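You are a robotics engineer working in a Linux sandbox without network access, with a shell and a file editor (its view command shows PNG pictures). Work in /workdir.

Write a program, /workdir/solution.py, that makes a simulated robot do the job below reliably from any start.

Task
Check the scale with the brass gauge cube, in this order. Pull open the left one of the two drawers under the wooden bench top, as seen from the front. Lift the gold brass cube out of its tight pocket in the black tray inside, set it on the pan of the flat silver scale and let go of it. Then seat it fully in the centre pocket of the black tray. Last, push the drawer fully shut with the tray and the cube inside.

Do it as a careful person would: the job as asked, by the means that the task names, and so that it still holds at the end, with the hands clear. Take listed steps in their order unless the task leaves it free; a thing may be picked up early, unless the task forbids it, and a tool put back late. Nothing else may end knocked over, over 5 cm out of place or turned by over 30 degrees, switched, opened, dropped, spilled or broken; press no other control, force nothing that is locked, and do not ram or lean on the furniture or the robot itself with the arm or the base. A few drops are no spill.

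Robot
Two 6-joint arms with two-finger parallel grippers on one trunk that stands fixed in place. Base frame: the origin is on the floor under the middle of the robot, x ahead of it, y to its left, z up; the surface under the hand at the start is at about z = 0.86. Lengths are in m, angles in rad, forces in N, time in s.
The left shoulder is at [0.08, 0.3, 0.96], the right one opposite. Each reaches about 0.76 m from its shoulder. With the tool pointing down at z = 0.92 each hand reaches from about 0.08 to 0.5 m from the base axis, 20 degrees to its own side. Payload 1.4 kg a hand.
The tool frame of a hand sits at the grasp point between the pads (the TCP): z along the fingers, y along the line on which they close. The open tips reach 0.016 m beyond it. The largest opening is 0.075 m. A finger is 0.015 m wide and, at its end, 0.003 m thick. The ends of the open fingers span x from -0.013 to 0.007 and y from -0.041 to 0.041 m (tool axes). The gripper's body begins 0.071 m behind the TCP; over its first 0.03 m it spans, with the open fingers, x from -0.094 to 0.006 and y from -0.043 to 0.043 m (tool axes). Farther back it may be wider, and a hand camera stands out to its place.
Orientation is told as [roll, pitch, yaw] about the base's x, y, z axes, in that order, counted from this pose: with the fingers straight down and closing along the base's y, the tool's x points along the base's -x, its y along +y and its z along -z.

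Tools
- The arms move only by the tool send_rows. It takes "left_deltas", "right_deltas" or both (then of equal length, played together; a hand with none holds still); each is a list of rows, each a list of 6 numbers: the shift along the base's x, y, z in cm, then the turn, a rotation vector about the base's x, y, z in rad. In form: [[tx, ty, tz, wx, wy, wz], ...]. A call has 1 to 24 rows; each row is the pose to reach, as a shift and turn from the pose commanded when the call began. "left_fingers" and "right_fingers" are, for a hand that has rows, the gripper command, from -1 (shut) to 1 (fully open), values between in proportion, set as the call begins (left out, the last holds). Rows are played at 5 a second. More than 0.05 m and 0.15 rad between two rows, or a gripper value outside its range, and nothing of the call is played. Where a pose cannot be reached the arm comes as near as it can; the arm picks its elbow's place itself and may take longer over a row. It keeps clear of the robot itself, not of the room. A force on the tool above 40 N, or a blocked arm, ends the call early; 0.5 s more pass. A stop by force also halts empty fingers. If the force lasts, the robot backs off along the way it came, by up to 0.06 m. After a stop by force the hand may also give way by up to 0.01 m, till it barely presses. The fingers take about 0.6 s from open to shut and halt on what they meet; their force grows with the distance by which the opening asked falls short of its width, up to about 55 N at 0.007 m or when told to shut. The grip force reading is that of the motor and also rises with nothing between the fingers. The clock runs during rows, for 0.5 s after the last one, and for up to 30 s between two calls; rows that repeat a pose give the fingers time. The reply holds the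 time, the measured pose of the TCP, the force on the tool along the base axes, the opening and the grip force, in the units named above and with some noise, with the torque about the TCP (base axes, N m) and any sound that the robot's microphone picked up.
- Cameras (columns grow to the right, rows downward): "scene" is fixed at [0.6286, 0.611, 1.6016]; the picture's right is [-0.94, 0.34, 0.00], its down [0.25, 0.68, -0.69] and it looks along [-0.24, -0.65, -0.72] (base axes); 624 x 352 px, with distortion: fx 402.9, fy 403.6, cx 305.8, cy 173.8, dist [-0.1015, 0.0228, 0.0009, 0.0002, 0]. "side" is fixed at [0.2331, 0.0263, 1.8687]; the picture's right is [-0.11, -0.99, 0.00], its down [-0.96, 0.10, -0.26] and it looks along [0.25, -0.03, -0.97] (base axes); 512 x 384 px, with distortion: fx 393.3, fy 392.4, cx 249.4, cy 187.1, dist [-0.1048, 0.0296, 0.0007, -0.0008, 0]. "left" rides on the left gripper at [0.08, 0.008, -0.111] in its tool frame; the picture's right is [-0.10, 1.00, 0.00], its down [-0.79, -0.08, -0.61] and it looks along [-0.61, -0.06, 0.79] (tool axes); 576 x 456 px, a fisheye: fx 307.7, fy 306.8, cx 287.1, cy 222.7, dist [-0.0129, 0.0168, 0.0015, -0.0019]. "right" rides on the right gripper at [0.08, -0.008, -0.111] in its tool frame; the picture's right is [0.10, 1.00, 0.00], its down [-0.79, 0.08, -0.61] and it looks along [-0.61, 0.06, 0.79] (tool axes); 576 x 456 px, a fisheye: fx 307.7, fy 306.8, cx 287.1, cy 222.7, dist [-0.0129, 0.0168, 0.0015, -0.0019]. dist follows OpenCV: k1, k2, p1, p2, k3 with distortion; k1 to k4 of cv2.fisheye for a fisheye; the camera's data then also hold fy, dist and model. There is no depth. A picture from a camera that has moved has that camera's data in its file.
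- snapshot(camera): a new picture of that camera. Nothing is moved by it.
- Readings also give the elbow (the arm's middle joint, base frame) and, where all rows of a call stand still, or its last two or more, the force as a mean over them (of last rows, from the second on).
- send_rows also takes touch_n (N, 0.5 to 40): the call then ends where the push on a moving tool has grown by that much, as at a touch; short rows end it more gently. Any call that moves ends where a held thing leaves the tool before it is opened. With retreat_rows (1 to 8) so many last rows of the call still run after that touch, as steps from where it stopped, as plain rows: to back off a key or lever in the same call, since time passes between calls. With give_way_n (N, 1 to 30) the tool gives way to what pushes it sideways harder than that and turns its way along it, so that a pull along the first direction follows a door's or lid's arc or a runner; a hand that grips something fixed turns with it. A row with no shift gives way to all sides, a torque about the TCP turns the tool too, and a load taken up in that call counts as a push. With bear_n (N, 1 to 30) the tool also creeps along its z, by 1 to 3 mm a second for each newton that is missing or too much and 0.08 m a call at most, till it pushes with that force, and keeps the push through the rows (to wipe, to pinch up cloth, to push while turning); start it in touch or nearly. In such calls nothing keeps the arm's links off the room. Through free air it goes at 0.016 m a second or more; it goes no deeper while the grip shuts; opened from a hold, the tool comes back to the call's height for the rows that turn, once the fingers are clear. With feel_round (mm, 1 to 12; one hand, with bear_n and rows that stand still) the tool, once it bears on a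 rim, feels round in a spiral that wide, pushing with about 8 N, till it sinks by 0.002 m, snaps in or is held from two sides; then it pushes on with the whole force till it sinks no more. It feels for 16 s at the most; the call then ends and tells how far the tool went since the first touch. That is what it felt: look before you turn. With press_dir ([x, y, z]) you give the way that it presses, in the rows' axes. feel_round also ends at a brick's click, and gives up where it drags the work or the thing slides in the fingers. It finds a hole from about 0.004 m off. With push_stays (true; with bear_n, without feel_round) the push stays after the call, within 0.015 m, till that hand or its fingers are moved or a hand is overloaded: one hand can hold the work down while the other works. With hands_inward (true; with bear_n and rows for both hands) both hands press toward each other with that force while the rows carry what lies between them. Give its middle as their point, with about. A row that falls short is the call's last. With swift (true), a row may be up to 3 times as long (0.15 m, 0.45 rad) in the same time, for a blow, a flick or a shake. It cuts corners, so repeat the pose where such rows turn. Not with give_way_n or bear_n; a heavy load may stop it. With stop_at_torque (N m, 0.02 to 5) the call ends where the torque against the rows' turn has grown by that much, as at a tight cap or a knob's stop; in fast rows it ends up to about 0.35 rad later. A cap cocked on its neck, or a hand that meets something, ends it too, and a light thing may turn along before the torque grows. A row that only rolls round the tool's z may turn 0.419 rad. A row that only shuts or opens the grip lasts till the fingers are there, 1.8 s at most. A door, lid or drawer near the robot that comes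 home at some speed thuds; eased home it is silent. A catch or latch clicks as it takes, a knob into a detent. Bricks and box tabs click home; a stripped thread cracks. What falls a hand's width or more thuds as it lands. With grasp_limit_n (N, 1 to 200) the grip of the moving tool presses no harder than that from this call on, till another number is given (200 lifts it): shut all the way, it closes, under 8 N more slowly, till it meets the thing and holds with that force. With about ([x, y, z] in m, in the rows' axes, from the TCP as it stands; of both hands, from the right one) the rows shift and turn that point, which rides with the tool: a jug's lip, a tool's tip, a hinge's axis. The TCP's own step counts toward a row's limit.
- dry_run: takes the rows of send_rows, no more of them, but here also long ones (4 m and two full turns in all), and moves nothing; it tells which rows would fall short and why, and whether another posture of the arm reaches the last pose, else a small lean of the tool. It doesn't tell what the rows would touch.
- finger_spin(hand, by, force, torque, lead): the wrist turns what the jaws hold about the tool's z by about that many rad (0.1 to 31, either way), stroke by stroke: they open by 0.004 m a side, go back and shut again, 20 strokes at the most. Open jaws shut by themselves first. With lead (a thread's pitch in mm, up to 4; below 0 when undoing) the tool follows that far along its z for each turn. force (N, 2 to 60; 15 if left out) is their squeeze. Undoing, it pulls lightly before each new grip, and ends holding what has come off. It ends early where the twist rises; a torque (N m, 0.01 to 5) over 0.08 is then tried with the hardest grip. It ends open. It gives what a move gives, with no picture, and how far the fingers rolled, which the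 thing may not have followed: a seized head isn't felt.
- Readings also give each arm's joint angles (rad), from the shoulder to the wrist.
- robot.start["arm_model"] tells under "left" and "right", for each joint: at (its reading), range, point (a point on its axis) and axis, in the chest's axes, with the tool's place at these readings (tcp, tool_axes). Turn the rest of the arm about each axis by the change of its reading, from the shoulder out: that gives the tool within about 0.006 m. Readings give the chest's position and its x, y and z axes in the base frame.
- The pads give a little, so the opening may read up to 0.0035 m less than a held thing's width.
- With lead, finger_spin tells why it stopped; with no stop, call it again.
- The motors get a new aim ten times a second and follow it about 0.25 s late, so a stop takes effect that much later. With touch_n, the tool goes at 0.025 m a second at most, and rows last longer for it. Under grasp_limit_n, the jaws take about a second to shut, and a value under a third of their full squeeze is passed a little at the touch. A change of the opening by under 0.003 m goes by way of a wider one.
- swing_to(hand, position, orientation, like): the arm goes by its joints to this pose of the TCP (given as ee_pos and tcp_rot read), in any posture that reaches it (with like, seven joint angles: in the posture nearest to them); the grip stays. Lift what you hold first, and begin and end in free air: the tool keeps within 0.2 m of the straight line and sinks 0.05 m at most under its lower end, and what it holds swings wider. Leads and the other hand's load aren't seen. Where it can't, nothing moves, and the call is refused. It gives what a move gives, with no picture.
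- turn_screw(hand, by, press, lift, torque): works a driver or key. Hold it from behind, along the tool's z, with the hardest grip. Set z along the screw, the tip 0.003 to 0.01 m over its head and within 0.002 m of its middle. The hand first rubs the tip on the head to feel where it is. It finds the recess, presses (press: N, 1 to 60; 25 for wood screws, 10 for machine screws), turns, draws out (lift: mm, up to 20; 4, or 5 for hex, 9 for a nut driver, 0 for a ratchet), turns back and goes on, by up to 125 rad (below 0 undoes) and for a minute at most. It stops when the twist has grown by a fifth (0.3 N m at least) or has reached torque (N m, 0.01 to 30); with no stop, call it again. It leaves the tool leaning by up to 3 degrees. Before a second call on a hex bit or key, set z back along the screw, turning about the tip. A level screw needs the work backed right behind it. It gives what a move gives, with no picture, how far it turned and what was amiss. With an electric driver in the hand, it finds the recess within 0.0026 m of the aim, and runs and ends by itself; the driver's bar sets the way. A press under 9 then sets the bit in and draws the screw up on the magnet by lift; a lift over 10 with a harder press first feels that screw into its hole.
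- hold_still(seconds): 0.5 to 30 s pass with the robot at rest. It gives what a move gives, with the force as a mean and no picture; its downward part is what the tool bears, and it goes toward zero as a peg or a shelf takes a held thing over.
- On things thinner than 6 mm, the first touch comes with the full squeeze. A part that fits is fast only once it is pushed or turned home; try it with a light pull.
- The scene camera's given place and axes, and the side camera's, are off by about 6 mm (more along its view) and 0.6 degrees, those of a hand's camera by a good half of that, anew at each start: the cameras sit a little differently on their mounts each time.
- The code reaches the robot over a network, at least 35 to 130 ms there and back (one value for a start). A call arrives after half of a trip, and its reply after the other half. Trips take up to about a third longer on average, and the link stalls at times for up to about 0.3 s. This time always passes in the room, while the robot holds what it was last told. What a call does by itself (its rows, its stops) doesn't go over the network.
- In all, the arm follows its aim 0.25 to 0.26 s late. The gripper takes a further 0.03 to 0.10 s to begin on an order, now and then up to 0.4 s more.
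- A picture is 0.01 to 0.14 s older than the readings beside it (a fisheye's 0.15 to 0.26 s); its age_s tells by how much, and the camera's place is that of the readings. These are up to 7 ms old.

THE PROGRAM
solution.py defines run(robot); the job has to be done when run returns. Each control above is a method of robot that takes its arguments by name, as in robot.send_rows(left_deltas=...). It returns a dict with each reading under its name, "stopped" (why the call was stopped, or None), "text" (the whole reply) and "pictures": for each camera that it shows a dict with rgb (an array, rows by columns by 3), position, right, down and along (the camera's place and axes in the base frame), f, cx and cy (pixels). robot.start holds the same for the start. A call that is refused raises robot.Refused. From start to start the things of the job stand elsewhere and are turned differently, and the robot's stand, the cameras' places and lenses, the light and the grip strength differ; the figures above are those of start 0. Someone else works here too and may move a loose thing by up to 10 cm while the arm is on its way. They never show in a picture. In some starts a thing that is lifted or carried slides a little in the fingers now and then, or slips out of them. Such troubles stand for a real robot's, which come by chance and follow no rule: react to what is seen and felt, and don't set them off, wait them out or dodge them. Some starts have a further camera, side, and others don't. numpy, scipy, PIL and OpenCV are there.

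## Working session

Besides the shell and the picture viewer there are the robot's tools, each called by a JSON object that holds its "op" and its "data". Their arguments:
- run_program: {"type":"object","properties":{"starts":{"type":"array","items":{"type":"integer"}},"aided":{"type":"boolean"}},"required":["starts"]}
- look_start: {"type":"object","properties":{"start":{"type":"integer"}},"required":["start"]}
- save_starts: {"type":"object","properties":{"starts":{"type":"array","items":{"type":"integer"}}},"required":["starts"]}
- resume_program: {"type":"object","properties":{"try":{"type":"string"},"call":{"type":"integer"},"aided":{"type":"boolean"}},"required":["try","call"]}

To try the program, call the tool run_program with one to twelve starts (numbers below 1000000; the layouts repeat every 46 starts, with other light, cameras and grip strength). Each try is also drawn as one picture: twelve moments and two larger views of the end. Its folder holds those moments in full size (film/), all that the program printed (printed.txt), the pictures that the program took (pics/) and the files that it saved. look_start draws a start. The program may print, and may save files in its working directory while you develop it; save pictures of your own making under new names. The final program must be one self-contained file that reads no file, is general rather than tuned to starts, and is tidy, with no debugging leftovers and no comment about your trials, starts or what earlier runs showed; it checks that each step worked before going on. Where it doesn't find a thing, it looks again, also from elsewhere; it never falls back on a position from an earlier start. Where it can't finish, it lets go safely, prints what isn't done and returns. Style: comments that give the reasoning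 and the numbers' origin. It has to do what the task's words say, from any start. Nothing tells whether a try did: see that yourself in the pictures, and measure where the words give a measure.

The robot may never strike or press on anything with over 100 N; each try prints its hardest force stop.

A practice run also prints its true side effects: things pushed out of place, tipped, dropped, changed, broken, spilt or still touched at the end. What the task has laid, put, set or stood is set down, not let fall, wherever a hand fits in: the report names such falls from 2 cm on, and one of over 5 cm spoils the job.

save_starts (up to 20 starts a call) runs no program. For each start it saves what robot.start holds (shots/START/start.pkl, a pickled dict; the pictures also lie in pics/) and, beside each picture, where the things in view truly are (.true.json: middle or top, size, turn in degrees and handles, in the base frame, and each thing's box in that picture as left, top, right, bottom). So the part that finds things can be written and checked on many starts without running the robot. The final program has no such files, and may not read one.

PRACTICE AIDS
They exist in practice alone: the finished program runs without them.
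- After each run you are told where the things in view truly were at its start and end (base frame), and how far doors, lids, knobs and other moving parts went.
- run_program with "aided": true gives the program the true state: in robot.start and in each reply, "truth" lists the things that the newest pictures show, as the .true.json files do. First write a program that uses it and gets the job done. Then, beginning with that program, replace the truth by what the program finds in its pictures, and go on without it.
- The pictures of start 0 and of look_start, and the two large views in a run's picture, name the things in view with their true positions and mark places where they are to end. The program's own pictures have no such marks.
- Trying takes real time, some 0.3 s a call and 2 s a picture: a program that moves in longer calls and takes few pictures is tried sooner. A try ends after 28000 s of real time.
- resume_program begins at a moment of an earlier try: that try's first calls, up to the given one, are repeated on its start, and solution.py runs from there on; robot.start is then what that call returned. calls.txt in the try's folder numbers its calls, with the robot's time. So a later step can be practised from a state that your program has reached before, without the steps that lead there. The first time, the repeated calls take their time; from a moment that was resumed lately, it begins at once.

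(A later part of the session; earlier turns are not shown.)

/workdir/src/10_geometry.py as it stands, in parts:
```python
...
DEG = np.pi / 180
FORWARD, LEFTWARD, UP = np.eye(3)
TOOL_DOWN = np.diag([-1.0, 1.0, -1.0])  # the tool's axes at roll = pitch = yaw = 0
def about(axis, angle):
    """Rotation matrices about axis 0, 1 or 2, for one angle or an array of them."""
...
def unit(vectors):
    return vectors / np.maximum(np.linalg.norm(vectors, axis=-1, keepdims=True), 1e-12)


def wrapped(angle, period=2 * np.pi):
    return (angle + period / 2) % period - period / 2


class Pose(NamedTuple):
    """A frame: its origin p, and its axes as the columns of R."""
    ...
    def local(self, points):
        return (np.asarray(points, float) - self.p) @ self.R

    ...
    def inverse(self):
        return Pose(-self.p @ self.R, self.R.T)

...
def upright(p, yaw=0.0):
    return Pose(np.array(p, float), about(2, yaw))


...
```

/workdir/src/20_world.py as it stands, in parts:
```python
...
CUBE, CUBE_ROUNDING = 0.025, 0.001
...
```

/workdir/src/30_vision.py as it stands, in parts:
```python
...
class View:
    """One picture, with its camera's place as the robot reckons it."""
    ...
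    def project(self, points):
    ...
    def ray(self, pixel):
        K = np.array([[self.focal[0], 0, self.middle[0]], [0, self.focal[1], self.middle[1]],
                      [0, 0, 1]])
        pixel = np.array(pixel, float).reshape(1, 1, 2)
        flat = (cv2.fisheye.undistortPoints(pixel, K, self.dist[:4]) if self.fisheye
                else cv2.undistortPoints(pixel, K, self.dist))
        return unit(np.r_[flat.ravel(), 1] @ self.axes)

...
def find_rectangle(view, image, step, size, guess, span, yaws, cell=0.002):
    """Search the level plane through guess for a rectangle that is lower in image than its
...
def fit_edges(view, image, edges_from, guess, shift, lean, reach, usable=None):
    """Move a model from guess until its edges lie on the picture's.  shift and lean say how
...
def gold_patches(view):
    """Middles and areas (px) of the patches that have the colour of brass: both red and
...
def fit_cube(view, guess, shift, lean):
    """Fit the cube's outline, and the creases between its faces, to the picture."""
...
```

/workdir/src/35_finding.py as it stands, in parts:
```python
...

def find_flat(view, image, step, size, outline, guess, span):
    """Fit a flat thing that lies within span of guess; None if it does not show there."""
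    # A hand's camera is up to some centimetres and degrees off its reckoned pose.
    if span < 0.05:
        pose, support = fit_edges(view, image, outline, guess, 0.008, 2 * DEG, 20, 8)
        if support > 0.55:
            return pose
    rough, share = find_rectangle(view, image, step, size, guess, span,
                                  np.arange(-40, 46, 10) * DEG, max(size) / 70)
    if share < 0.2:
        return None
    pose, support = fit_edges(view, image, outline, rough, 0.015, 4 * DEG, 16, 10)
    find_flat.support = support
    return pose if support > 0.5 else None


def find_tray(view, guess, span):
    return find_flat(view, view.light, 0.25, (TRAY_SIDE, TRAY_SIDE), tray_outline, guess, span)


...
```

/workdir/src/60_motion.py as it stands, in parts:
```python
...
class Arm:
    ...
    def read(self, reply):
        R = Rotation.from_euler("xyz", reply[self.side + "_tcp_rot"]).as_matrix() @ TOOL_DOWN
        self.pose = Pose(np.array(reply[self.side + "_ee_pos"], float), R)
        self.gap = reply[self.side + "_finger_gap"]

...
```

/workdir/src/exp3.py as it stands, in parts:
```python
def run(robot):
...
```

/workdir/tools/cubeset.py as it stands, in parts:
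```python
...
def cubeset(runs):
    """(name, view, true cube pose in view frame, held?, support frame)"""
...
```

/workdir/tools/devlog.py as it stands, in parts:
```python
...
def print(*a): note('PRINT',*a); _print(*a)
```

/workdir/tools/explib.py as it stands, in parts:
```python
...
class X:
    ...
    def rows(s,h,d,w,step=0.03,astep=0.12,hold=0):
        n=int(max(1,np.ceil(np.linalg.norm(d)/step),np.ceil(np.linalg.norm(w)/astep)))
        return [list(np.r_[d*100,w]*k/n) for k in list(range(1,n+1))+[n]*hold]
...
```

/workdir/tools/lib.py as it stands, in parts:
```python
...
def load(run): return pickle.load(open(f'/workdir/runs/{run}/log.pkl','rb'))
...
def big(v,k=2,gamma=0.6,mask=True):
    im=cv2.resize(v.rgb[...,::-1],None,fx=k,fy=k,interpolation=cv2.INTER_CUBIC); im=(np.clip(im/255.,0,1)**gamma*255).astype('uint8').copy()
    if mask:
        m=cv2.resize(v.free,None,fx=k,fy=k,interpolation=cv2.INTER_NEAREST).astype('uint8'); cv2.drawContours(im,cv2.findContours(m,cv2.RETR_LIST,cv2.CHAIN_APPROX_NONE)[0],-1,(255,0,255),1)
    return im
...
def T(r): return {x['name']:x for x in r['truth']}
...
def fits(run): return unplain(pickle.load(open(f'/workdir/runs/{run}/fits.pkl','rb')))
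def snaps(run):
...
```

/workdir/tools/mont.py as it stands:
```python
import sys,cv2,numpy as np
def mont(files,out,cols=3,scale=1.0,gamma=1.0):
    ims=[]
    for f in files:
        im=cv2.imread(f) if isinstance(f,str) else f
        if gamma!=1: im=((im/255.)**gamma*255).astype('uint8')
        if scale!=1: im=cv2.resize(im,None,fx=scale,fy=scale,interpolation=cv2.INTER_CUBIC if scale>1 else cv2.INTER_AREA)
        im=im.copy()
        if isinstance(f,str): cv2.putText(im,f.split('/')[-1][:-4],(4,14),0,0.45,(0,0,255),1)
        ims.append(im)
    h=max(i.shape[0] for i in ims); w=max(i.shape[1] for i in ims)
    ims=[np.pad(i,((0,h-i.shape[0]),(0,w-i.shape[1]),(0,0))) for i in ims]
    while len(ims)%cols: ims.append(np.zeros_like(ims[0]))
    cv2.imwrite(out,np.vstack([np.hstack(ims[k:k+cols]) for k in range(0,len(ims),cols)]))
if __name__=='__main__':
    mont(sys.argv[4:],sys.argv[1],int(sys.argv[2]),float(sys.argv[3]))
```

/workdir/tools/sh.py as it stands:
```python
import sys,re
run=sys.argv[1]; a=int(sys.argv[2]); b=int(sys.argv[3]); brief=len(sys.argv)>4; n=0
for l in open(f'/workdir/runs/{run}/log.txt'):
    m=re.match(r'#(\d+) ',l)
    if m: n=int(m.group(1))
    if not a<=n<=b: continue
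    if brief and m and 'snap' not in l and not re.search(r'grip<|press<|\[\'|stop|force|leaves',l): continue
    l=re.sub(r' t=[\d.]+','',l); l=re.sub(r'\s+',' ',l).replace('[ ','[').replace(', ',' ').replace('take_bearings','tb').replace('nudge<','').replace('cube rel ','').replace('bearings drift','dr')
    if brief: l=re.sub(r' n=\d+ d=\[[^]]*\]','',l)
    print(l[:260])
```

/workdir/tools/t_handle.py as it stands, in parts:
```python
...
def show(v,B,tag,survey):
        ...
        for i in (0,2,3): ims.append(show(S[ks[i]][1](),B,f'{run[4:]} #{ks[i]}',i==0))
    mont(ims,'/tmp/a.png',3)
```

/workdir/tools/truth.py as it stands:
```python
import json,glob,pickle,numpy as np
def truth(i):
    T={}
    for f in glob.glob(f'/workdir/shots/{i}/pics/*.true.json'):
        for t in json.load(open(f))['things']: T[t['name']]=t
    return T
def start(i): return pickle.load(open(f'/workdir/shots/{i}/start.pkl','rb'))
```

```bash
cd /workdir; python3 - <<'E'
p='src/35_finding.py'; s=open(p).read()
a=s.index('def find_flat'); b=s.index('def find_tray')
s=s[:a]+'''def find_flat(view, image, step, size, outline, guess, span):
    """Fit a flat thing that lies at guess, or within span of it; None if it does not show."""
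    starts = [guess]
    if span:
        starts.append(find_rectangle(view, image, step, size, guess, span,
                                     np.arange(-40, 46, 10) * DEG, max(size) / 70)[0])
    # A hand's camera is up to some centimetres and degrees off its reckoned pose.
    reach = int(np.clip(0.025 * view.focal[0] / np.linalg.norm(guess.p - view.eye), 8, 48))
    pose, support = max((fit_edges(view, image, outline, start, 0.015 if span else 0.008, 3 * DEG, reach)
                         for start in starts), key=lambda fit: fit[1])
    find_flat.support = support
    return pose if support > 0.6 else None


'''+s[b:]
open(p,'w').write(s)
E
cat > tools/mkset.py <<'E'
exec(open('/workdir/tools/lib.py').read())
import os
def make(run,every=1):
    S=snaps(run); last={}; F=fits(run); log=load(run); L={n:l for t,sd,n,l,r in log if r.get('pictures') and t!='start'}; SD={n:sd for t,sd,n,l,r in log}; out=[]; k=0
    for n in S:
        tr=T(S[n][2]); last.update(tr)
        f=[(name,a,r) for m,name,a,r in F if m==n and name in('find_tray','find_scale')]
        if not f or 'brass cube' not in tr: continue
        k+=1
        if k%every: continue
        name,a,old=f[-1]; c=tr['brass cube']; v=S[n][1](); fit=globals()[name](v,a[0],a[1] if a[1]>0.05 else 0); sup=find_flat.support
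        if name=='find_tray':
            t=last['black sample tray middle centre pocket']; ref=upright(np.array(t['top'])+[0,0,.003],(t['yaw']+90)*DEG)
        else:
            t=last['parts scale']; ref=upright(np.array(t['centre'])+[0,0,.009],(t['yaw']+90)*DEG)
        print(run[4:],n,name[5:],f'{sup:.2f}',old is not None,fit and (fit.local(a[0].p)*1000).round(),end=' | ')
        if fit is None or (c['centre'][2]>0.85)!=(name=='find_scale'): continue
        cube=fit@ref.inverse()@upright(c['centre'],c['yaw']*DEG)
        out.append(dict(run=run,n=n,p=cube.p,R=cube.R,held=0.02<L[n][SD[n]+'_finger_gap']<0.03,tilt=c['tilt'],on=name[5:],pic=S[n][2]['pictures'][SD[n]],tool=L[n],side=SD[n]))
    return out
if __name__=='__main__':
    D=make('012_start2')+make('011_start2',2)+make('012_start5')+make('012_start11',5)
    pickle.dump(D,open('/tmp/cubeset.pkl','wb')); print(len(D))
E
time python3 tools/mkset.py | sed 's/  */ /g'
```

```text
start2 20 tray 0.82 True [-61. 145. 6.] | start2 22 tray 0.84 True [-2. 6. -4.] | start2 26 tray 0.82 True [-1. 1. -1.] | start2 29 tray 0.75 True [ 0. 0. -1.] | start2 35 scale 0.91 True [-6. -2. -2.] | start2 40 scale 1.00 True [ 1. 1. -1.] | start2 46 scale 1.00 True [-0. -3. 2.] | start2 48 scale 1.00 True [-1. 1. -2.] | start2 51 scale 1.00 True [-1. 3. 1.] | start2 53 scale 0.91 True [ 0. -0. -1.] | start2 60 tray 0.88 True [-49. 142. 4.] | start2 62 scale 1.00 True [-12. 2. -1.] | start2 64 scale 0.99 True [-5. -4. 4.] | start2 66 scale 1.00 True [-1. 3. -1.] | start2 68 scale 1.00 True [ 0. 1. -1.] | start2 74 tray 0.85 True [ 5. -0. -5.] | start2 78 tray 0.87 True [2. 0. 0.] | start2 85 tray 0.89 True [-1. 2. 0.] | start2 89 tray 0.82 True [-1. -0. -2.] | start2 94 tray 0.84 True [ 1. -0. 0.] | start2 99 tray 0.86 True [0. 1. 1.]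 | start2 104 tray 0.82 True [-0. -0. -1.] | start2 109 tray 0.84 True [0. 0. 0.] | start2 113 tray 0.84 True [0. 1. 1.] | start2 116 tray 0.89 True [-2. -0. -1.] | start2 125 tray 0.84 True [-61. 143. 4.] | start2 127 tray 0.87 True [-1. 2. -3.] | start2 130 tray 0.89 True [-1. 1. 1.] | start2 132 tray 0.92 True [0. 0. 0.] | start2 138 tray 0.88 True [ 1. -2. -1.] | start2 143 tray 0.85 True [-0. -0. 1.] | start2 150 tray 0.94 True [-2. 2. 1.] | start2 155 tray 0.89 True [ 0. 0. -1.] | start2 160 tray 0.87 True [ 2. -1. 1.] | start2 164 tray 0.90 True [-0. 0. 2.] | start2 167 tray 0.87 True [-0. -1. -1.] | start2 21 tray 0.85 True [-3. 7. -4.] | start2 26 tray 0.72 True [-0. 0. -0.] | start2 36 scale 1.00 True [-0. 1. -1.] | start2 45 scale 1.00 True [ 2. -1. -1.] | start2 53 scale 0.98 True [-0. 2. -0.] | start2 65 tray 0.88 True [ 8. -1. -1.] | start2 73 tray 0.85 True [ 0. 1. -0.] | start2 80 tray 0.85 True [-0. 1. -0.] | start2 90 tray 0.96 True [50. 55. 5.] | start5 18 tray 0.76 True [ 27. 164. 5.] | start5 20 tray 0.92 True [ 2. -13. -3.] | start5 24 tray 0.76 False [ 1. -6. -1.] | start5 28 tray 0.82 False [ 1. -6. -0.] | start5 30 tray 0.76 False [-1. -8. -0.] | start5 39 tray 0.84 True [-1. 3. -3.] | start5 44 tray 0.79 True [-6. -3. -1.] | start5 52 tray 0.84 False [-4. 5. -0.] | start5 54 tray 0.81 True [ 11. 159. 12.] | start5 57 tray 0.83 False [-3. 6. 3.] | start5 59 tray 0.80 False [-4. 7. 2.] | start5 61 tray 0.73 False [-6. 8. 1.] | start5 63 tray 0.69 False [-6. 8. 1.] | start5 69 scale 0.96 True [-9. -2. 4.] | start5 74 scale 0.91 True [-5. 2. -1.] | start5 83 scale 0.86 True [-1. -3. 2.] | start5 85 scale 0.71 True [-9. -1. -1.] | start5 89 scale 0.58 False None | start5 91 scale 0.06 False None | start5 95 tray 0.89 True [ 19. 147. 1.] | start5 97 scale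 1.00 True [-12. -4. 4.] | start5 99 scale 0.88 True [-3. 1. -4.] | start5 103 scale 0.58 False None | start5 107 tray 0.89 True [ 33. 148. -1.] | start5 109 scale 1.00 True [-10. -4. 4.] | start5 111 tray 0.89 True [ 21. 152. -3.] | start5 113 scale 1.00 True [-6. -3. 3.] | start5 115 scale 0.89 True [-6. -1. -3.] | start5 119 scale 0.34 False None | start5 123 tray 0.89 True [ 41. 152. -0.] | start5 125 scale 1.00 True [-7. -5. 4.] | start5 127 scale 0.91 True [-3. 7. -1.] | start5 130 scale 0.60 False [13. -1. -4.] | start5 134 scale 0.65 False [-16. 4. 10.] | start5 138 tray 0.88 True [ 26. 150. 1.] | start5 140 scale 1.00 True [-10. -4. 4.] | start5 142 scale 0.90 True [-5. 1. -5.] | start5 146 scale 0.90 False [ 5. -4. 5.] | start5 150 tray 0.89 True [ 42. 149. -0.] | start5 152 scale 1.00 True [-9. -2. 3.] | start5 154 scale 0.89 True [-4. 1. -2.] | start5 157 scale 0.67 False [-11. -6. -6.] | start5 160 scale 0.94 False [11. 2. -5.] | start5 164 tray 0.88 True [ 26. 151. -1.] | start5 166 scale 1.00 True [-8. -6. 3.] | start5 168 tray 0.89 True [ 21. 152. -4.] | start5 170 scale 1.00 True [-7. -3. 3.] | start5 172 scale 0.88 True [-4. -0. -4.] | start5 176 scale 1.00 False [-6. -1. 2.] | start5 180 scale 0.69 False [ 1. -3. 6.] | start5 184 tray 0.88 True [ 26. 151. -1.] | start5 186 scale 1.00 True [-7. -5. 3.] | start5 188 scale 0.85 True [-3. -2. -5.] | start5 191 scale 0.60 False None | start5 193 scale 0.98 False [-9. 3. -4.] | start5 197 tray 0.88 True [ 26. 150. 0.] | start5 199 scale 1.00 True [-8. -6. 4.] | start5 201 tray 0.89 True [ 21. 152. -3.] | start5 203 scale 1.00 True [-7. -4. 3.] | start5 205 tray 0.88 True [ 21. 152. -3.] | start5 207 scale 1.00 True [-7. -4. 3.] | start5 209 tray 0.89 True [ 22. 153. -3.] | start5 211 scale 1.00 True [-6. -6.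 3.] | start5 213 scale 0.83 True [-3. 8. -1.] | start5 217 scale 0.56 False None | start5 221 scale 0.30 False None | start5 225 tray 0.87 True [ 28. 147. 1.] | start5 227 scale 1.00 True [-11. -3. 3.] | start5 229 scale 0.90 True [-3. 7. -3.] | start5 232 scale 0.49 False None | start5 236 scale 0.57 False None | start5 240 tray 0.88 True [ 27. 151. 3.] | start5 242 scale 1.00 True [-9. -6. 3.] | start11 43 tray 0.82 True [ 1. -21. -2.] | start11 71 scale 0.90 True [ 2. -0. -1.] | start11 81 tray 0.86 True [-32. 152. 5.] | start11 91 scale 1.00 True [-8. -1. 0.] | start11 101 scale 0.96 True [-5. -0. -5.] | start11 126 tray 0.84 True [2. 8. 4.] | start11 144 tray 0.86 True [-32. 150. 3.] | start11 155 tray 0.81 False [-0. 0. -1.] | start11 168 tray 0.75 False [-2. 2. -0.] | start11 195 tray 0.73 False [-4. 2. 2.] | start11 222 tray 0.72 True [-4. 3. 1.] | start11 248 tray 0.73 False [-2. 3. 4.] | start11 271 tray 0.76 False [-5. 1. 3.] | start11 304 tray 0.86 True [-1. 7. 2.] | start11 321 tray 0.80 False [-1. 3. 4.] | start11 350 tray 0.75 True [-4. 2. -1.] | start11 380 tray 0.74 True [-3. 2. 1.] | start11 408 tray 0.74 True [-4. -3. -1.] | start11 435 tray 0.74 True [-3. 1. -1.] | start11 458 tray 0.80 True [-2. -7. -1.] | start11 484 tray 0.74 False [-3. 3. 1.] | start11 509 tray 0.73 False [-2. 1. 1.] | start11 535 tray 0.75 True [-3. 1. 1.] | start11 564 tray 0.76 True [-4. -0. -2.] | start11 582 tray 0.80 True [-2. -3. -0.] | start11 611 tray 0.72 True [-6. -4. 1.] | start11 641 tray 0.73 True [-4. 1. 1.] | start11 669 tray 0.74 True [-4. 0. 2.] | start11 693 tray 0.74 True [-3. 2. -1.] | start11 717 tray 0.75 True [-4. 1. 1.] | 122
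real	0m58.177s
user	1m29.782s
sys	0m2.177s
```

```bash
cd /workdir; python3 - <<'E'
exec(open('/workdir/tools/lib.py').read())
ims=[]; run='012_start5'; S=snaps(run)
for n in (69,74,83,85,89,91):
    v=S[n][1](); im=big(v,1,.7,False); cv2.putText(im,f'{n} {S[n][0][:30]}',(4,20),0,.6,(0,255,255),2); ims.append(im[:380]); c=T(S[n][2]).get('brass cube'); print(n,v.eye,c and c['centre'])
mont(ims,'/tmp/a.png',3)
E
python3 tools/sh.py 012_start5 64 93
```

```text
69 [ 0.585  -0.2031  0.9286] [0.72, -0.192, 0.936]
74 [ 0.6309 -0.2     0.9156] [0.766, -0.186, 0.93]
83 [ 0.5971 -0.2083  0.9246] [0.777, -0.187, 0.89]
85 [ 0.5928 -0.2055  0.9029] [0.777, -0.187, 0.89]
89 [ 0.6273 -0.1965  0.8821] [0.777, -0.187, 0.89]
91 [ 0.6408 -0.195   0.8649] [0.777, -0.187, 0.89]
#64 r grip<pick n=8 d=[0. 0. 0.] p=[0.5907 0.0109 0.7275] F=[-2.7 -1.8 1.1] gap=0.0247/36.9 
#65 snap right pick TRUE [72.2 131. 5. ] yaw 6.0 tilt 0 
 in hand [5.2 1.2 11.6] tilt 44.3 change [0.7 2.7 0.2] [-0. -0. -0.] 
#66 r pick n=6 d=[0. 0. 25.] p=[0.584 0.0062 0.7298] F=[5.6 4.6 -4.1] gap=0.0247/37.1 
#67 r withdraw<pick n=5 d=[-16.3 -0.7 42. ] p=[0.5701 0.0043 0.7734] F=[7.4 5.3 -3.4] gap=0.0247/37.3 
#68 r travel<set_down n=16 d=[153.1 -199.7 174.2] p=[0.7215 -0.1924 0.9442] F=[1.8 0.6 -0.9] gap=0.0247/36.7 
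#69 snap right tb<steer<set_down TRUE [-98. -42. 58.] yaw 0.0 tilt 16 
 dr [0.6 2.7 -3.2] lean [-0.3 0.8 1.2] held [-90.8 -44.2 59.3] yaw -0.8 lean [-17.2 1.1] 
#70 r hover<steer n=7 d=[43.5 4.5 -14.1] p=[0.7653 -0.1849 0.9374] F=[-7.5 0.0 -0.2] gap=0.0247/37.2 
#71 r hover<steer n=1 d=[0.7 -4.3 0.4] p=[0.766 -0.1902 0.935] F=[1.7 0.1 -0.5] gap=0.0247/37.4 
#72 r hover<steer n=1 d=[-0.3 1. 0.4] p=[0.7667 -0.1895 0.9388] F=[4.8 0.6 0.0] gap=0.0247/36.7 
#73 r hover<steer n=1 d=[-0.1 0.5 0.1] p=[0.7667 -0.1895 0.9383] F=[-2.1 -0.4 -0.5] gap=0.0247/36.6 
#74 snap right tb<steer<set_down TRUE [-52. -36. 52.] yaw 0.0 tilt 19 
 dr [5.9 -2.2 0.6] lean [-0.2 1. 1.8] held [-51.9 -37.5 53.6] yaw -0.7 lean [-20.1 -0.3] 
#75 r hover<steer n=4 d=[3.9 -2.9 -25.4] p=[0.7706 -0.1894 0.9179] F=[4.2 1.8 -0.9] gap=0.0247/37.0 
#76 r hover<steer n=1 d=[0.4 -2.6 0.2] p=[0.771 -0.1924 0.9168] F=[0.2 0.3 0.0] gap=0.0247/36.7 
#77 r hover<steer n=1 d=[-0.1 0.3 0.2] p=[0.771 -0.1925 0.9168] F=[0.7 1.4 1.0] gap=0.0247/36.3 
#78 r hover<steer n=1 d=[-0.1 0.4 0.2] p=[0.7702 -0.1926 0.9101] F=[1.7 1.4 -1.7] gap=0.0247/37.5 
#79 r press<set_down n=6 d=[0. 0. 0.] p=[0.7733 -0.1921 0.9029] F=[5.9 2.3 0.1] gap=0.0247/36.8 
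#80 r press<set_down n=6 d=[0. 0. 0.] p=[0.7777 -0.1917 0.9024] F=[6.4 0.9 2.3] gap=0.0247/36.7 
#81 r grip<set_down n=6 d=[0. 0. 0.] p=[0.7769 -0.1918 0.8985] F=[3.3 0.6 0.3] gap=0.0455/0.1 
#82 r withdraw<set_down n=9 d=[-43.7 -1.4 67. ] p=[0.7323 -0.1969 0.9504] F=[9.4 1.9 1.0] gap=0.0455/0.1 
#83 snap right tb<set_down TRUE [-41. -37. 12.] yaw 0.0 tilt 0 
 dr [-6.3 3.2 -1.5] lean [-0.1 0.9 1.9] 
 spot [-40.6 -37.1 11.6] yaw 2.8 lean [0.1 0. ] 
#84 r travel<pick n=1 d=[-2.1 7.4 -18. ] p=[0.7278 -0.1921 0.9297] F=[10.1 1.3 -0.8] gap=0.0455/0.1 
#85 snap right tb<pick TRUE [-41. -37. 12.] yaw 0.0 tilt 0 
 dr [-3.1 -1.5 -0. ] lean [0.5 0.1 2.9] 
 spot [-34.8 -35.2 15. ] yaw -1.3 lean [0. 0.] 
#86 r settle<pick n=4 d=[33.7 5.5 -15.1] p=[0.7623 -0.1843 0.93] F=[-14.5 -3.1 -0.4] gap=0.0455/0.2 
#87 r settle<pick n=2 d=[-0.7 -0.4 -12.7] p=[0.7641 -0.1838 0.9225] F=[9.6 0.9 2.2] gap=0.0455/0.1 
#88 r settle<pick n=1 d=[-2.5 -0.9 -5.2] p=[0.7614 -0.1848 0.9132] F=[0.4 -0.4 0.0] gap=0.0455/0.0 
#89 snap right tb<pick TRUE [-41. -37. 12.] yaw 0.0 tilt 0 
 dr [0. 0. 0.] lean [0.5 0.1 2.9] UNSEEN 
 spot [-35.9 -37.1 15.4] yaw -1.7 lean [-0. 0.3] 
#90 r settle<pick n=3 d=[13.3 -1.4 -17.5] p=[0.7744 -0.1843 0.8982] F=[8.2 1.5 -0.4] gap=0.0455/0.0 
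#91 snap right tb<pick TRUE [-41. -37. 12.] yaw 0.0 tilt 0 
 dr [0. 0. 0.] lean [0.5 0.1 2.9] UNSEEN 
 spot None 
PRINT Trying again: the cube is not where it was. 
#92 r grip<recover n=4 d=[0. 0. 0.] p=[0.7745 -0.1843 0.8977] F=[-1.0 -0.1 1.5] gap=0.0455/0.0 
#93 r withdraw<recover n=6 d=[-28. -0.7 41.4] p=[0.7448 -0.1879 0.9204] F=[1.3 -0.3 -1.2] gap=0.0455/0.0 
```

View /tmp/a.png

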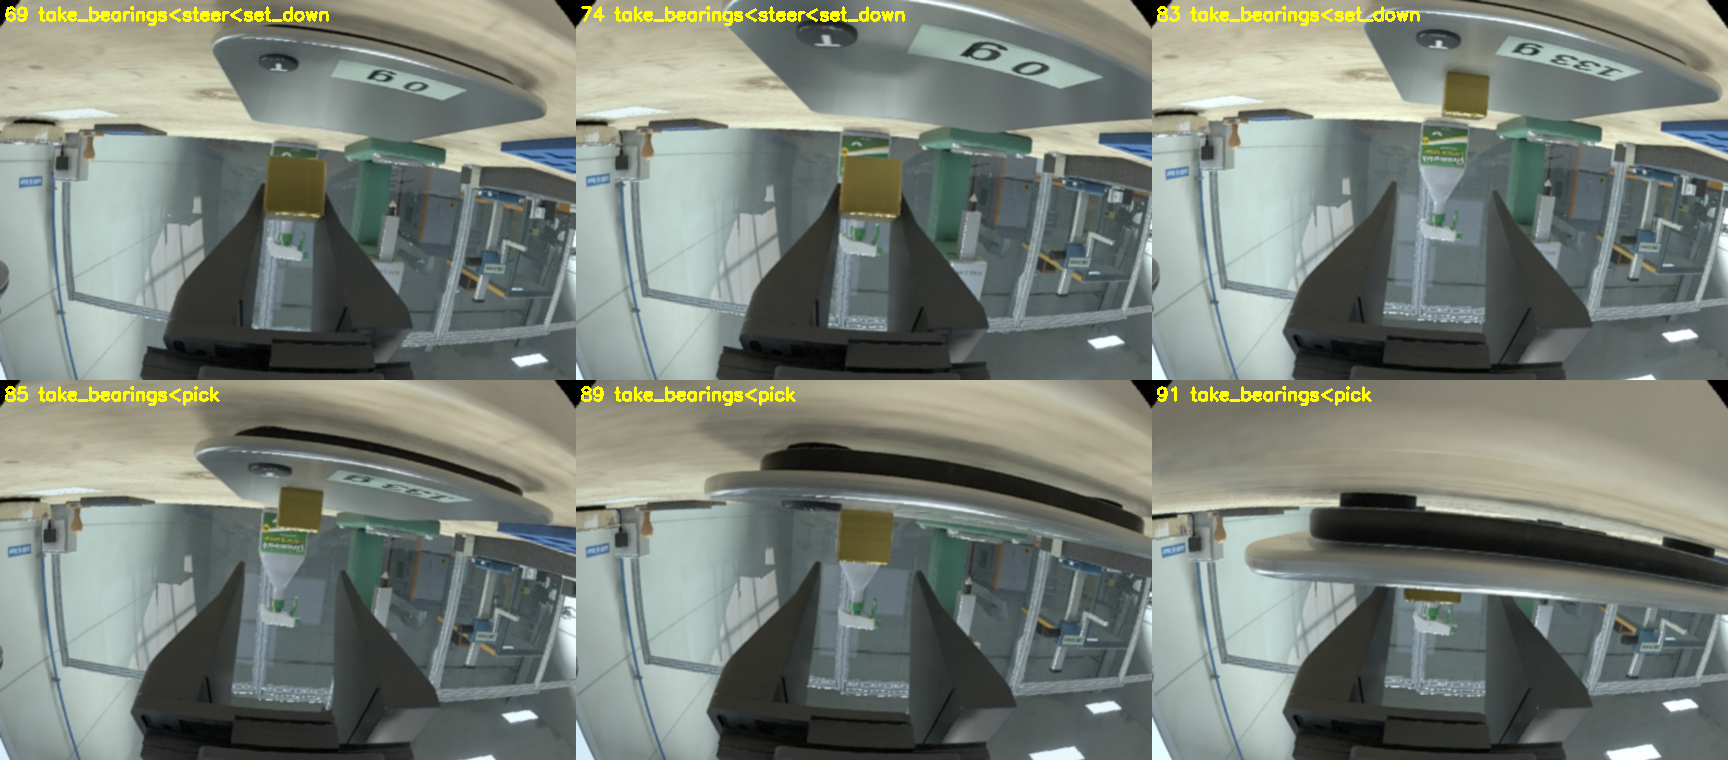

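```bash
cd /workdir; cat > tools/t_cube.py <<'E'
exec(open('/workdir/tools/lib.py').read())
D=pickle.load(open(sys.argv[1] if len(sys.argv)>1 else '/tmp/cubeset.pkl','rb')); rng=np.random.default_rng(1); rows=[]
for d in D:
    if min(d['tilt'],180-d['tilt'])>6: continue
    sd=d['side']; tool=Pose(np.array(d['tool'][sd+'_ee_pos']),Rotation.from_euler('xyz',d['tool'][sd+'_tcp_rot']).as_matrix()@TOOL_DOWN)
    v=View(d['pic'],tool,d['tool'][sd+'_finger_gap']); c=Pose(d['p'],d['R']); r=np.linalg.norm(c.p-v.eye); s=unit(c.p-v.eye); side=unit(np.cross(UP,s)); up=np.cross(s,side)
    P=gold_patches(v)
    if not P: print('none',d['run'],d['n']); continue
    px,area=min(P,key=lambda q:np.linalg.norm(q[0]-v.project(c.p)))
    g=Pose(v.eye+v.ray(px)*r*(1+0.04*rng.normal()),c.R@about(2,rng.normal()*8*DEG))
    f,sup=fit_cube(v,g,0.05*r,(DEG,DEG,12*DEG)); e=f.p-c.p; e0=v.ray(px)*r+v.eye-c.p
    rows.append((d['n'],d['held'],r*1000,np.degrees(np.arcsin(-s[2])),sup,e@side*1000,e@up*1000,e@s/r*100,wrapped((c.inverse()@f).yaw,np.pi/2)/DEG,e0@side*1000,e0@up*1000,area/(v.focal[0]*CUBE/r)**2))
R=np.array(rows); np.set_printoptions(precision=2)
for name,m in (('held',R[:,1]>0),('free near steep',(R[:,1]==0)&(R[:,2]<280)&(R[:,3]>25)),('free flat',(R[:,1]==0)&(R[:,3]<=25)),('far',(R[:,1]==0)&(R[:,2]>=280)&(R[:,3]>25))):
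    print(name,m.sum()); print(np.percentile(R[m][:,2:],[0,10,50,90,100],axis=0))
E
time python3 tools/t_cube.py
```

```text
held 41
[[139.07  16.56   0.76  -2.28  -0.95  -0.61  -3.91  -1.8   -1.1    1.17]
 [142.22  28.39   0.93  -1.1   -0.25   1.48  -2.87  -0.76  -0.43   1.3 ]
 [144.82  31.3    0.98  -0.4    0.14   3.26  -0.53  -0.19  -0.     1.35]
 [155.06  53.54   1.     0.53   0.69   3.88   0.63   0.84   0.85   1.38]
 [162.87  54.5    1.     1.9    2.39   4.52   1.29   1.72   2.48   1.41]]
free near steep 27
[[142.7   25.53   0.46  -0.96  -1.24  -2.87  -2.23  -0.69  -1.74   0.56]
 [146.74  29.63   0.87  -0.66  -0.66   0.98  -1.62  -0.54  -0.92   1.23]
 [182.96  40.44   1.    -0.22   0.33   1.87  -0.21   0.1    0.65   1.35]
 [208.07  56.75   1.     2.49   1.38   2.47   0.73   2.93   1.7    1.43]
 [230.19  65.99   1.     4.82   2.32   2.9    1.21   6.7    3.33   1.55]]
free flat 29
[[132.96  -7.69   0.42  -7.94  -3.91 -16.59 -20.02  -9.31  -4.38   0.01]
 [135.78  -4.04   0.56  -4.9   -2.47  -3.36  -9.8   -4.78  -3.19   0.59]
 [166.51  13.97   0.94  -0.11   1.     3.91   0.98  -0.16  -0.04   1.14]
 [193.44  18.8    1.     5.75  13.57   8.91  11.18   4.76  11.37   1.19]
 [200.35  21.01   1.    89.17  27.46  12.73  26.65  85.64  30.66   1.3 ]]
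far 22
[[289.43  26.3    0.91  -0.09  -1.     1.07  -2.32  -0.22  -4.54   0.82]
 [313.87  28.35   0.93   0.03  -0.1    1.52  -0.49   0.28  -3.99   0.85]
 [317.51  28.82   1.     0.34   0.87   2.67   0.72   0.9    0.17   1.18]
 [371.4   56.03   1.     0.75   1.05   4.79   1.9    1.2    2.09   1.43]
 [428.19  69.65   1.     3.35   1.26   5.83   4.1    4.1    2.61   1.58]]
real	0m19.467s
user	0m19.114s
sys	0m0.630s
```

```bash
cd /workdir; time python3 tools/t_plan.py; python3 tools/sh.py 012_start11 11 36 | cut -c1-200
```

```text
0 o=0.41 5.1 R h0 t28(0.2)>pan h45 t36(0.4) | R h45 t36(0.4)>pocket h0 t36(3.2) 0.6s
      [2056.8 2035.8    8.7    5.1    5.1]
1 o=0.41 23.9 L h-90 t20(0.5)>rest h10 t20(0.1) | R h10 t44(0.5)>pan h0 t64(3.9) | R h0 t64(3.9)>rest h68 t44(0.6) | L h68 t16(0.1)>pocket h-90 t16(0.6) 0.7s
      [1056.    32.4   27.1   24.8   22. ]
2 o=0.41 2.8 R h0 t28(0.2)>pan h30 t28(0.2) | R h30 t24(0.4)>pocket h0 t24(1.4) 0.7s
      [2060.5 2040.2   10.4    2.8    2.8]
3 o=0.37 8.8 R h90 t48(1.0)>pan h0 t52(1.1) | R h0 t52(1.1)>rest h71 t44(0.6) | L h-19 t8(0.0)>pocket h-90 t8(0.2) 0.7s
      [14.9 10.4 10.1  8.6  8.2]
4 o=0.41 2.7 R h90 t24(0.4)>pan h30 t24(0.2) | R h30 t24(0.2)>pocket h90 t24(1.4) 0.9s
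      [4.1 2.7 2.7 2.7 2.7]
5 o=0.41 23.5 R h0 t0(0.0)>rest h84 t0(0.0) | R h84 t48(2.2)>pan h0 t64(3.9) | R h0 t64(3.9)>rest h84 t48(2.2) | R h84 t0(0.0)>pocket h0 t0(0.0) 0.9s
      [2070.6   32.2   24.1   23.1   22.8]
7 o=0.41 19.2 L h-90 t48(1.2)>pan h0 t64(3.9) | L h0 t64(3.9)>rest h-79 t44(0.5) | L h11 t8(0.0)>pocket h-90 t8(0.2) 0.8s
      [2078.6 2052.5   31.5   20.1   19. ]
10 o=0.37 11.6 R h90 t48(1.0)>pan h15 t56(1.4) | R h15 t56(1.4)>rest h-28 t44(0.7) | R h-28 t20(0.2)>pocket h90 t20(1.0) 0.9s
      [19.  15.9 12.1 10.  10. ]
11 o=0.37 20.4 L h-90 t48(1.2)>pan h-15 t64(3.7) | L h-15 t64(3.7)>rest h-79 t44(0.5) | L h-79 t24(0.2)>pocket h-90 t24(1.7) 1.0s
      [2073.1 1045.    24.2   18.9   18.6]
15 o=0.41 17.3 R h0 t44(0.5)>pan h45 t44(0.6) | R h45 t44(0.6)>rest h60 t40(0.5) | L h60 t48(1.9)>pocket h0 t48(9.6) 0.5s
      [2103.2 2074.7 1046.5   23.1   11.4]
20 o=0.41 4.8 R h0 t36(0.4)>pan h45 t36(0.4) | R h45 t36(0.4)>rest h62 t36(0.4) | R h62 t8(0.0)>pocket h90 t8(0.2) 0.7s
      [2061.9 2035.2   15.4    4.8    4.8]
28 o=0.37 8.4 R h-90 t48(1.2)>pan h15 t52(1.1) | R h15 t52(1.1)>rest h-74 t44(0.5) | R h106 t-8(0.0)>pocket h90 t-8(0.0) 0.9s
      [16.3  8.4  8.5  8.4  8.4]
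#11 l settle<pull_drawer n=5 d=[40.8 2.3 -19.4] p=[0.6283 0.1845 0.7583] F=[-4.0 0.7 1.7] gap=0.0497/0.1 
#12 l grip<pull_drawer n=8 d=[0. 0. 0.] p=[0.6281 0.1851 0.7546] F=[-2.0 -0.1 2.0] gap=0.0124/17.3 
#13 l pull_drawer n=23 d=[-380.2 -1.6 2.8] p=[0.2721 0.179 0.7615] F=[5.5 0.8 -1.6] gap=0.0125/20.6 
#14 l grip<pull_drawer n=4 d=[0. 0. 0.] p=[0.2624 0.1803 0.7586] F=[2.5 -0.6 -1.6] gap=0.0346/1.5 
#15 l pull_drawer n=3 d=[-8.7 0. 49.2] p=[0.2383 0.1892 0.8029] F=[1.5 0.9 -2.4] gap=0.0344/0.0 
#16 l travel<visit<survey_drawer n=15 d=[179.9 -88.6 150.8] p=[0.4168 0.0973 0.9583] F=[-8.7 5.1 -4.2] gap=0.0744/0.0 
#17 snap left visit<survey_drawer<search_cube TRUE [-42. -42. 12.] yaw 0.0 tilt 0 
 spot [-43.1 -42.3 12.3] yaw -1.1 lean [-0.2 -0. ] 
#18 l travel<park<slide_drawer n=12 d=[-179.4 343.5 145.4] p=[0.2401 0.4425 1.1015] F=[1.8 -0.7 1.8] gap=0.0744/0.1 
#19 r travel<slide_drawer<make_room n=14 d=[226. 289. -267.] p=[0.4652 -0.151 0.8399] F=[-6.1 -1.7 0.3] gap=0.0751/0.1 
#20 r settle<slide_drawer n=7 d=[0.8 -0. -64.9] p=[0.4698 -0.1487 0.7748] F=[3.4 0.5 1.7] gap=0.0751/0.1 
#21 r settle<slide_drawer n=1 d=[-3.8 -2.3 0.2] p=[0.4643 -0.1521 0.7704] F=[0.9 0.9 0.2] gap=0.0751/0.1 
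#22 r settle<slide_drawer n=1 d=[1.7 1.1 4.6] p=[0.463 -0.1521 0.7719] F=[1.1 0.5 -0.8] gap=0.0751/0.0 
#23 r grip<slide_drawer<make_room n=8 d=[0. 0. 0.] p=[0.4642 -0.1525 0.7714] F=[-0.1 0.6 0.5] gap=0.0039/20.8 
#24 r grip<slide_drawer<make_room n=4 d=[0. 0. 0.] p=[0.4641 -0.152 0.7715] F=[1.1 -0.2 -0.4] gap=0.0748/0.0 
#25 r slide_drawer<make_room n=3 d=[0. 0. 60.] p=[0.4611 -0.1538 0.8261] F=[-4.4 -0.9 -2.1] gap=0.0748/0.1 
PRINT Trying again: the fingers missed the drawer's rim. 
#26 r travel<visit<survey_drawer n=8 d=[-79.6 230.3 107.5] p=[0.3855 0.0759 0.9459] F=[3.2 4.6 2.4] gap=0.0748/0.0 
#27 snap right visit<survey_drawer<search_cube TRUE [-42. -42. 12.] yaw 0.0 tilt 0 
 spot [-43.1 -43.3 12.2] yaw -7.6 lean [-0.1 0.2] 
#28 r travel<slide_drawer<make_room n=8 d=[24.9 -235.1 -104.4] p=[0.4112 -0.1572 0.8357] F=[6.7 4.2 -0.1] gap=0.0748/0.1 
#29 r settle<slide_drawer n=6 d=[-1.2 0.2 -57.8] p=[0.4104 -0.157 0.7842] F=[-1.9 0.2 0.8] gap=0.0748/0.0 
#30 r settle<slide_drawer n=1 d=[-0.4 0. -6.3] p=[0.4079 -0.1579 0.7754] F=[-2.2 -0.3 3.0] gap=0.0748/0.0 
#31 r grip<slide_drawer<make_room n=8 d=[0. 0. 0.] p=[0.4086 -0.1534 0.7742] F=[-3.0 0.6 0.5] gap=0.0044/20.4 
#32 r settle<slide_drawer n=6 d=[-52. 0. 0.] p=[0.3834 -0.1515 0.7735] F=[6.0 1.4 0.0] gap=0.0044/20.8 
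#33 r settle<slide_drawer n=2 d=[-19.4 -0.4 1.2] p=[0.3766 -0.1515 0.774] F=[3.1 0.2 -1.8] gap=0.0047/20.7 
#34 r grip<slide_drawer<make_room n=4 d=[0. 0. 0.] p=[0.3384 -0.1587 0.7761] F=[-2.5 -2.1 0.5] gap=0.075/0.1 
#35 r slide_drawer<make_room n=4 d=[0. 0. 60.] p=[0.334 -0.1613 0.8274] F=[1.4 0.8 -2.2] gap=0.075/0.0 
#36 r travel<visit<survey_drawer n=8 d=[16. 225.7 110.3] p=[0.3518 0.067 0.9455] F=[-6.0 -8.4 -2.8] gap=0.075/0.1 
real	0m50.024s
user	0m48.292s
sys	0m1.879s
```

```bash
cd /workdir; python3 - <<'E'
exec(open('/workdir/tools/lib.py').read())
from truth import truth
for s in (0,1,11): print(s,truth(s)['left inspection bench drawer'])
for run in ('012_start11','010_start11','010_start15','010_start28','012_start5','009_start3','009_start10','008_start7'):
    o=[]
    for t,sd,n,l,r in load(run):
        d={x['name']:x for x in r.get('truth',[])}.get('left inspection bench drawer')
        if d and (not o or abs(o[-1][1]-d['now'])>0.002): o.append((n,d['now']))
    print(run,o[:12])
E
```

```text
0 {'name': 'left inspection bench drawer', 'centre': [0.851, -0.167, 0.737], 'handles': [[0.714, -0.03, 0.758]], 'moves': 'slides', 'axis': [-0.71, 0.71, 0.0], 'now': 0.0, 'shut_open': [0.0, 0.445], 'box': [-41, 249, 169, 398]}
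1 {'name': 'left inspection bench drawer', 'centre': [0.869, 0.034, 0.737], 'handles': [[0.676, 0.034, 0.758]], 'moves': 'slides', 'axis': [-1.0, 0.0, 0.0], 'now': 0.0, 'shut_open': [0.0, 0.445], 'box': [214, 288, 378, 340]}
11 {'name': 'left inspection bench drawer', 'centre': [0.819, 0.184, 0.737], 'handles': [[0.626, 0.184, 0.758]], 'moves': 'slides', 'axis': [-1.0, 0.0, 0.0], 'now': 0.0, 'shut_open': [0.0, 0.445], 'box': [216, 238, 487, 310]}
012_start11 [(0, 0.0), (13, 0.3414), (32, 0.3639), (33, 0.37)]
010_start11 [(0, 0.0), (17, 0.3374)]
010_start15 [(0, 0.0), (16, 0.4216)]
010_start28 [(0, 0.0), (16, 0.3602)]
012_start5 [(0, 0.0), (13, 0.3833)]
009_start3 [(array([0.348 , 0.2995, 1.012 ]), 0.0), (array([ 0.246, -0.016,  0.758]), 0.3361), (array([0.26, 0.42, 1.1 ]), 0.2811)]
009_start10 [(array([0.31, 0.3 , 1.08]), 0.0), (array([0.246, 0.084, 0.758]), 0.3526)]
008_start7 [(array([0.31, 0.3 , 1.08]), 0.0), (array([0.296, 0.354, 0.758]), 0.3622)]
```

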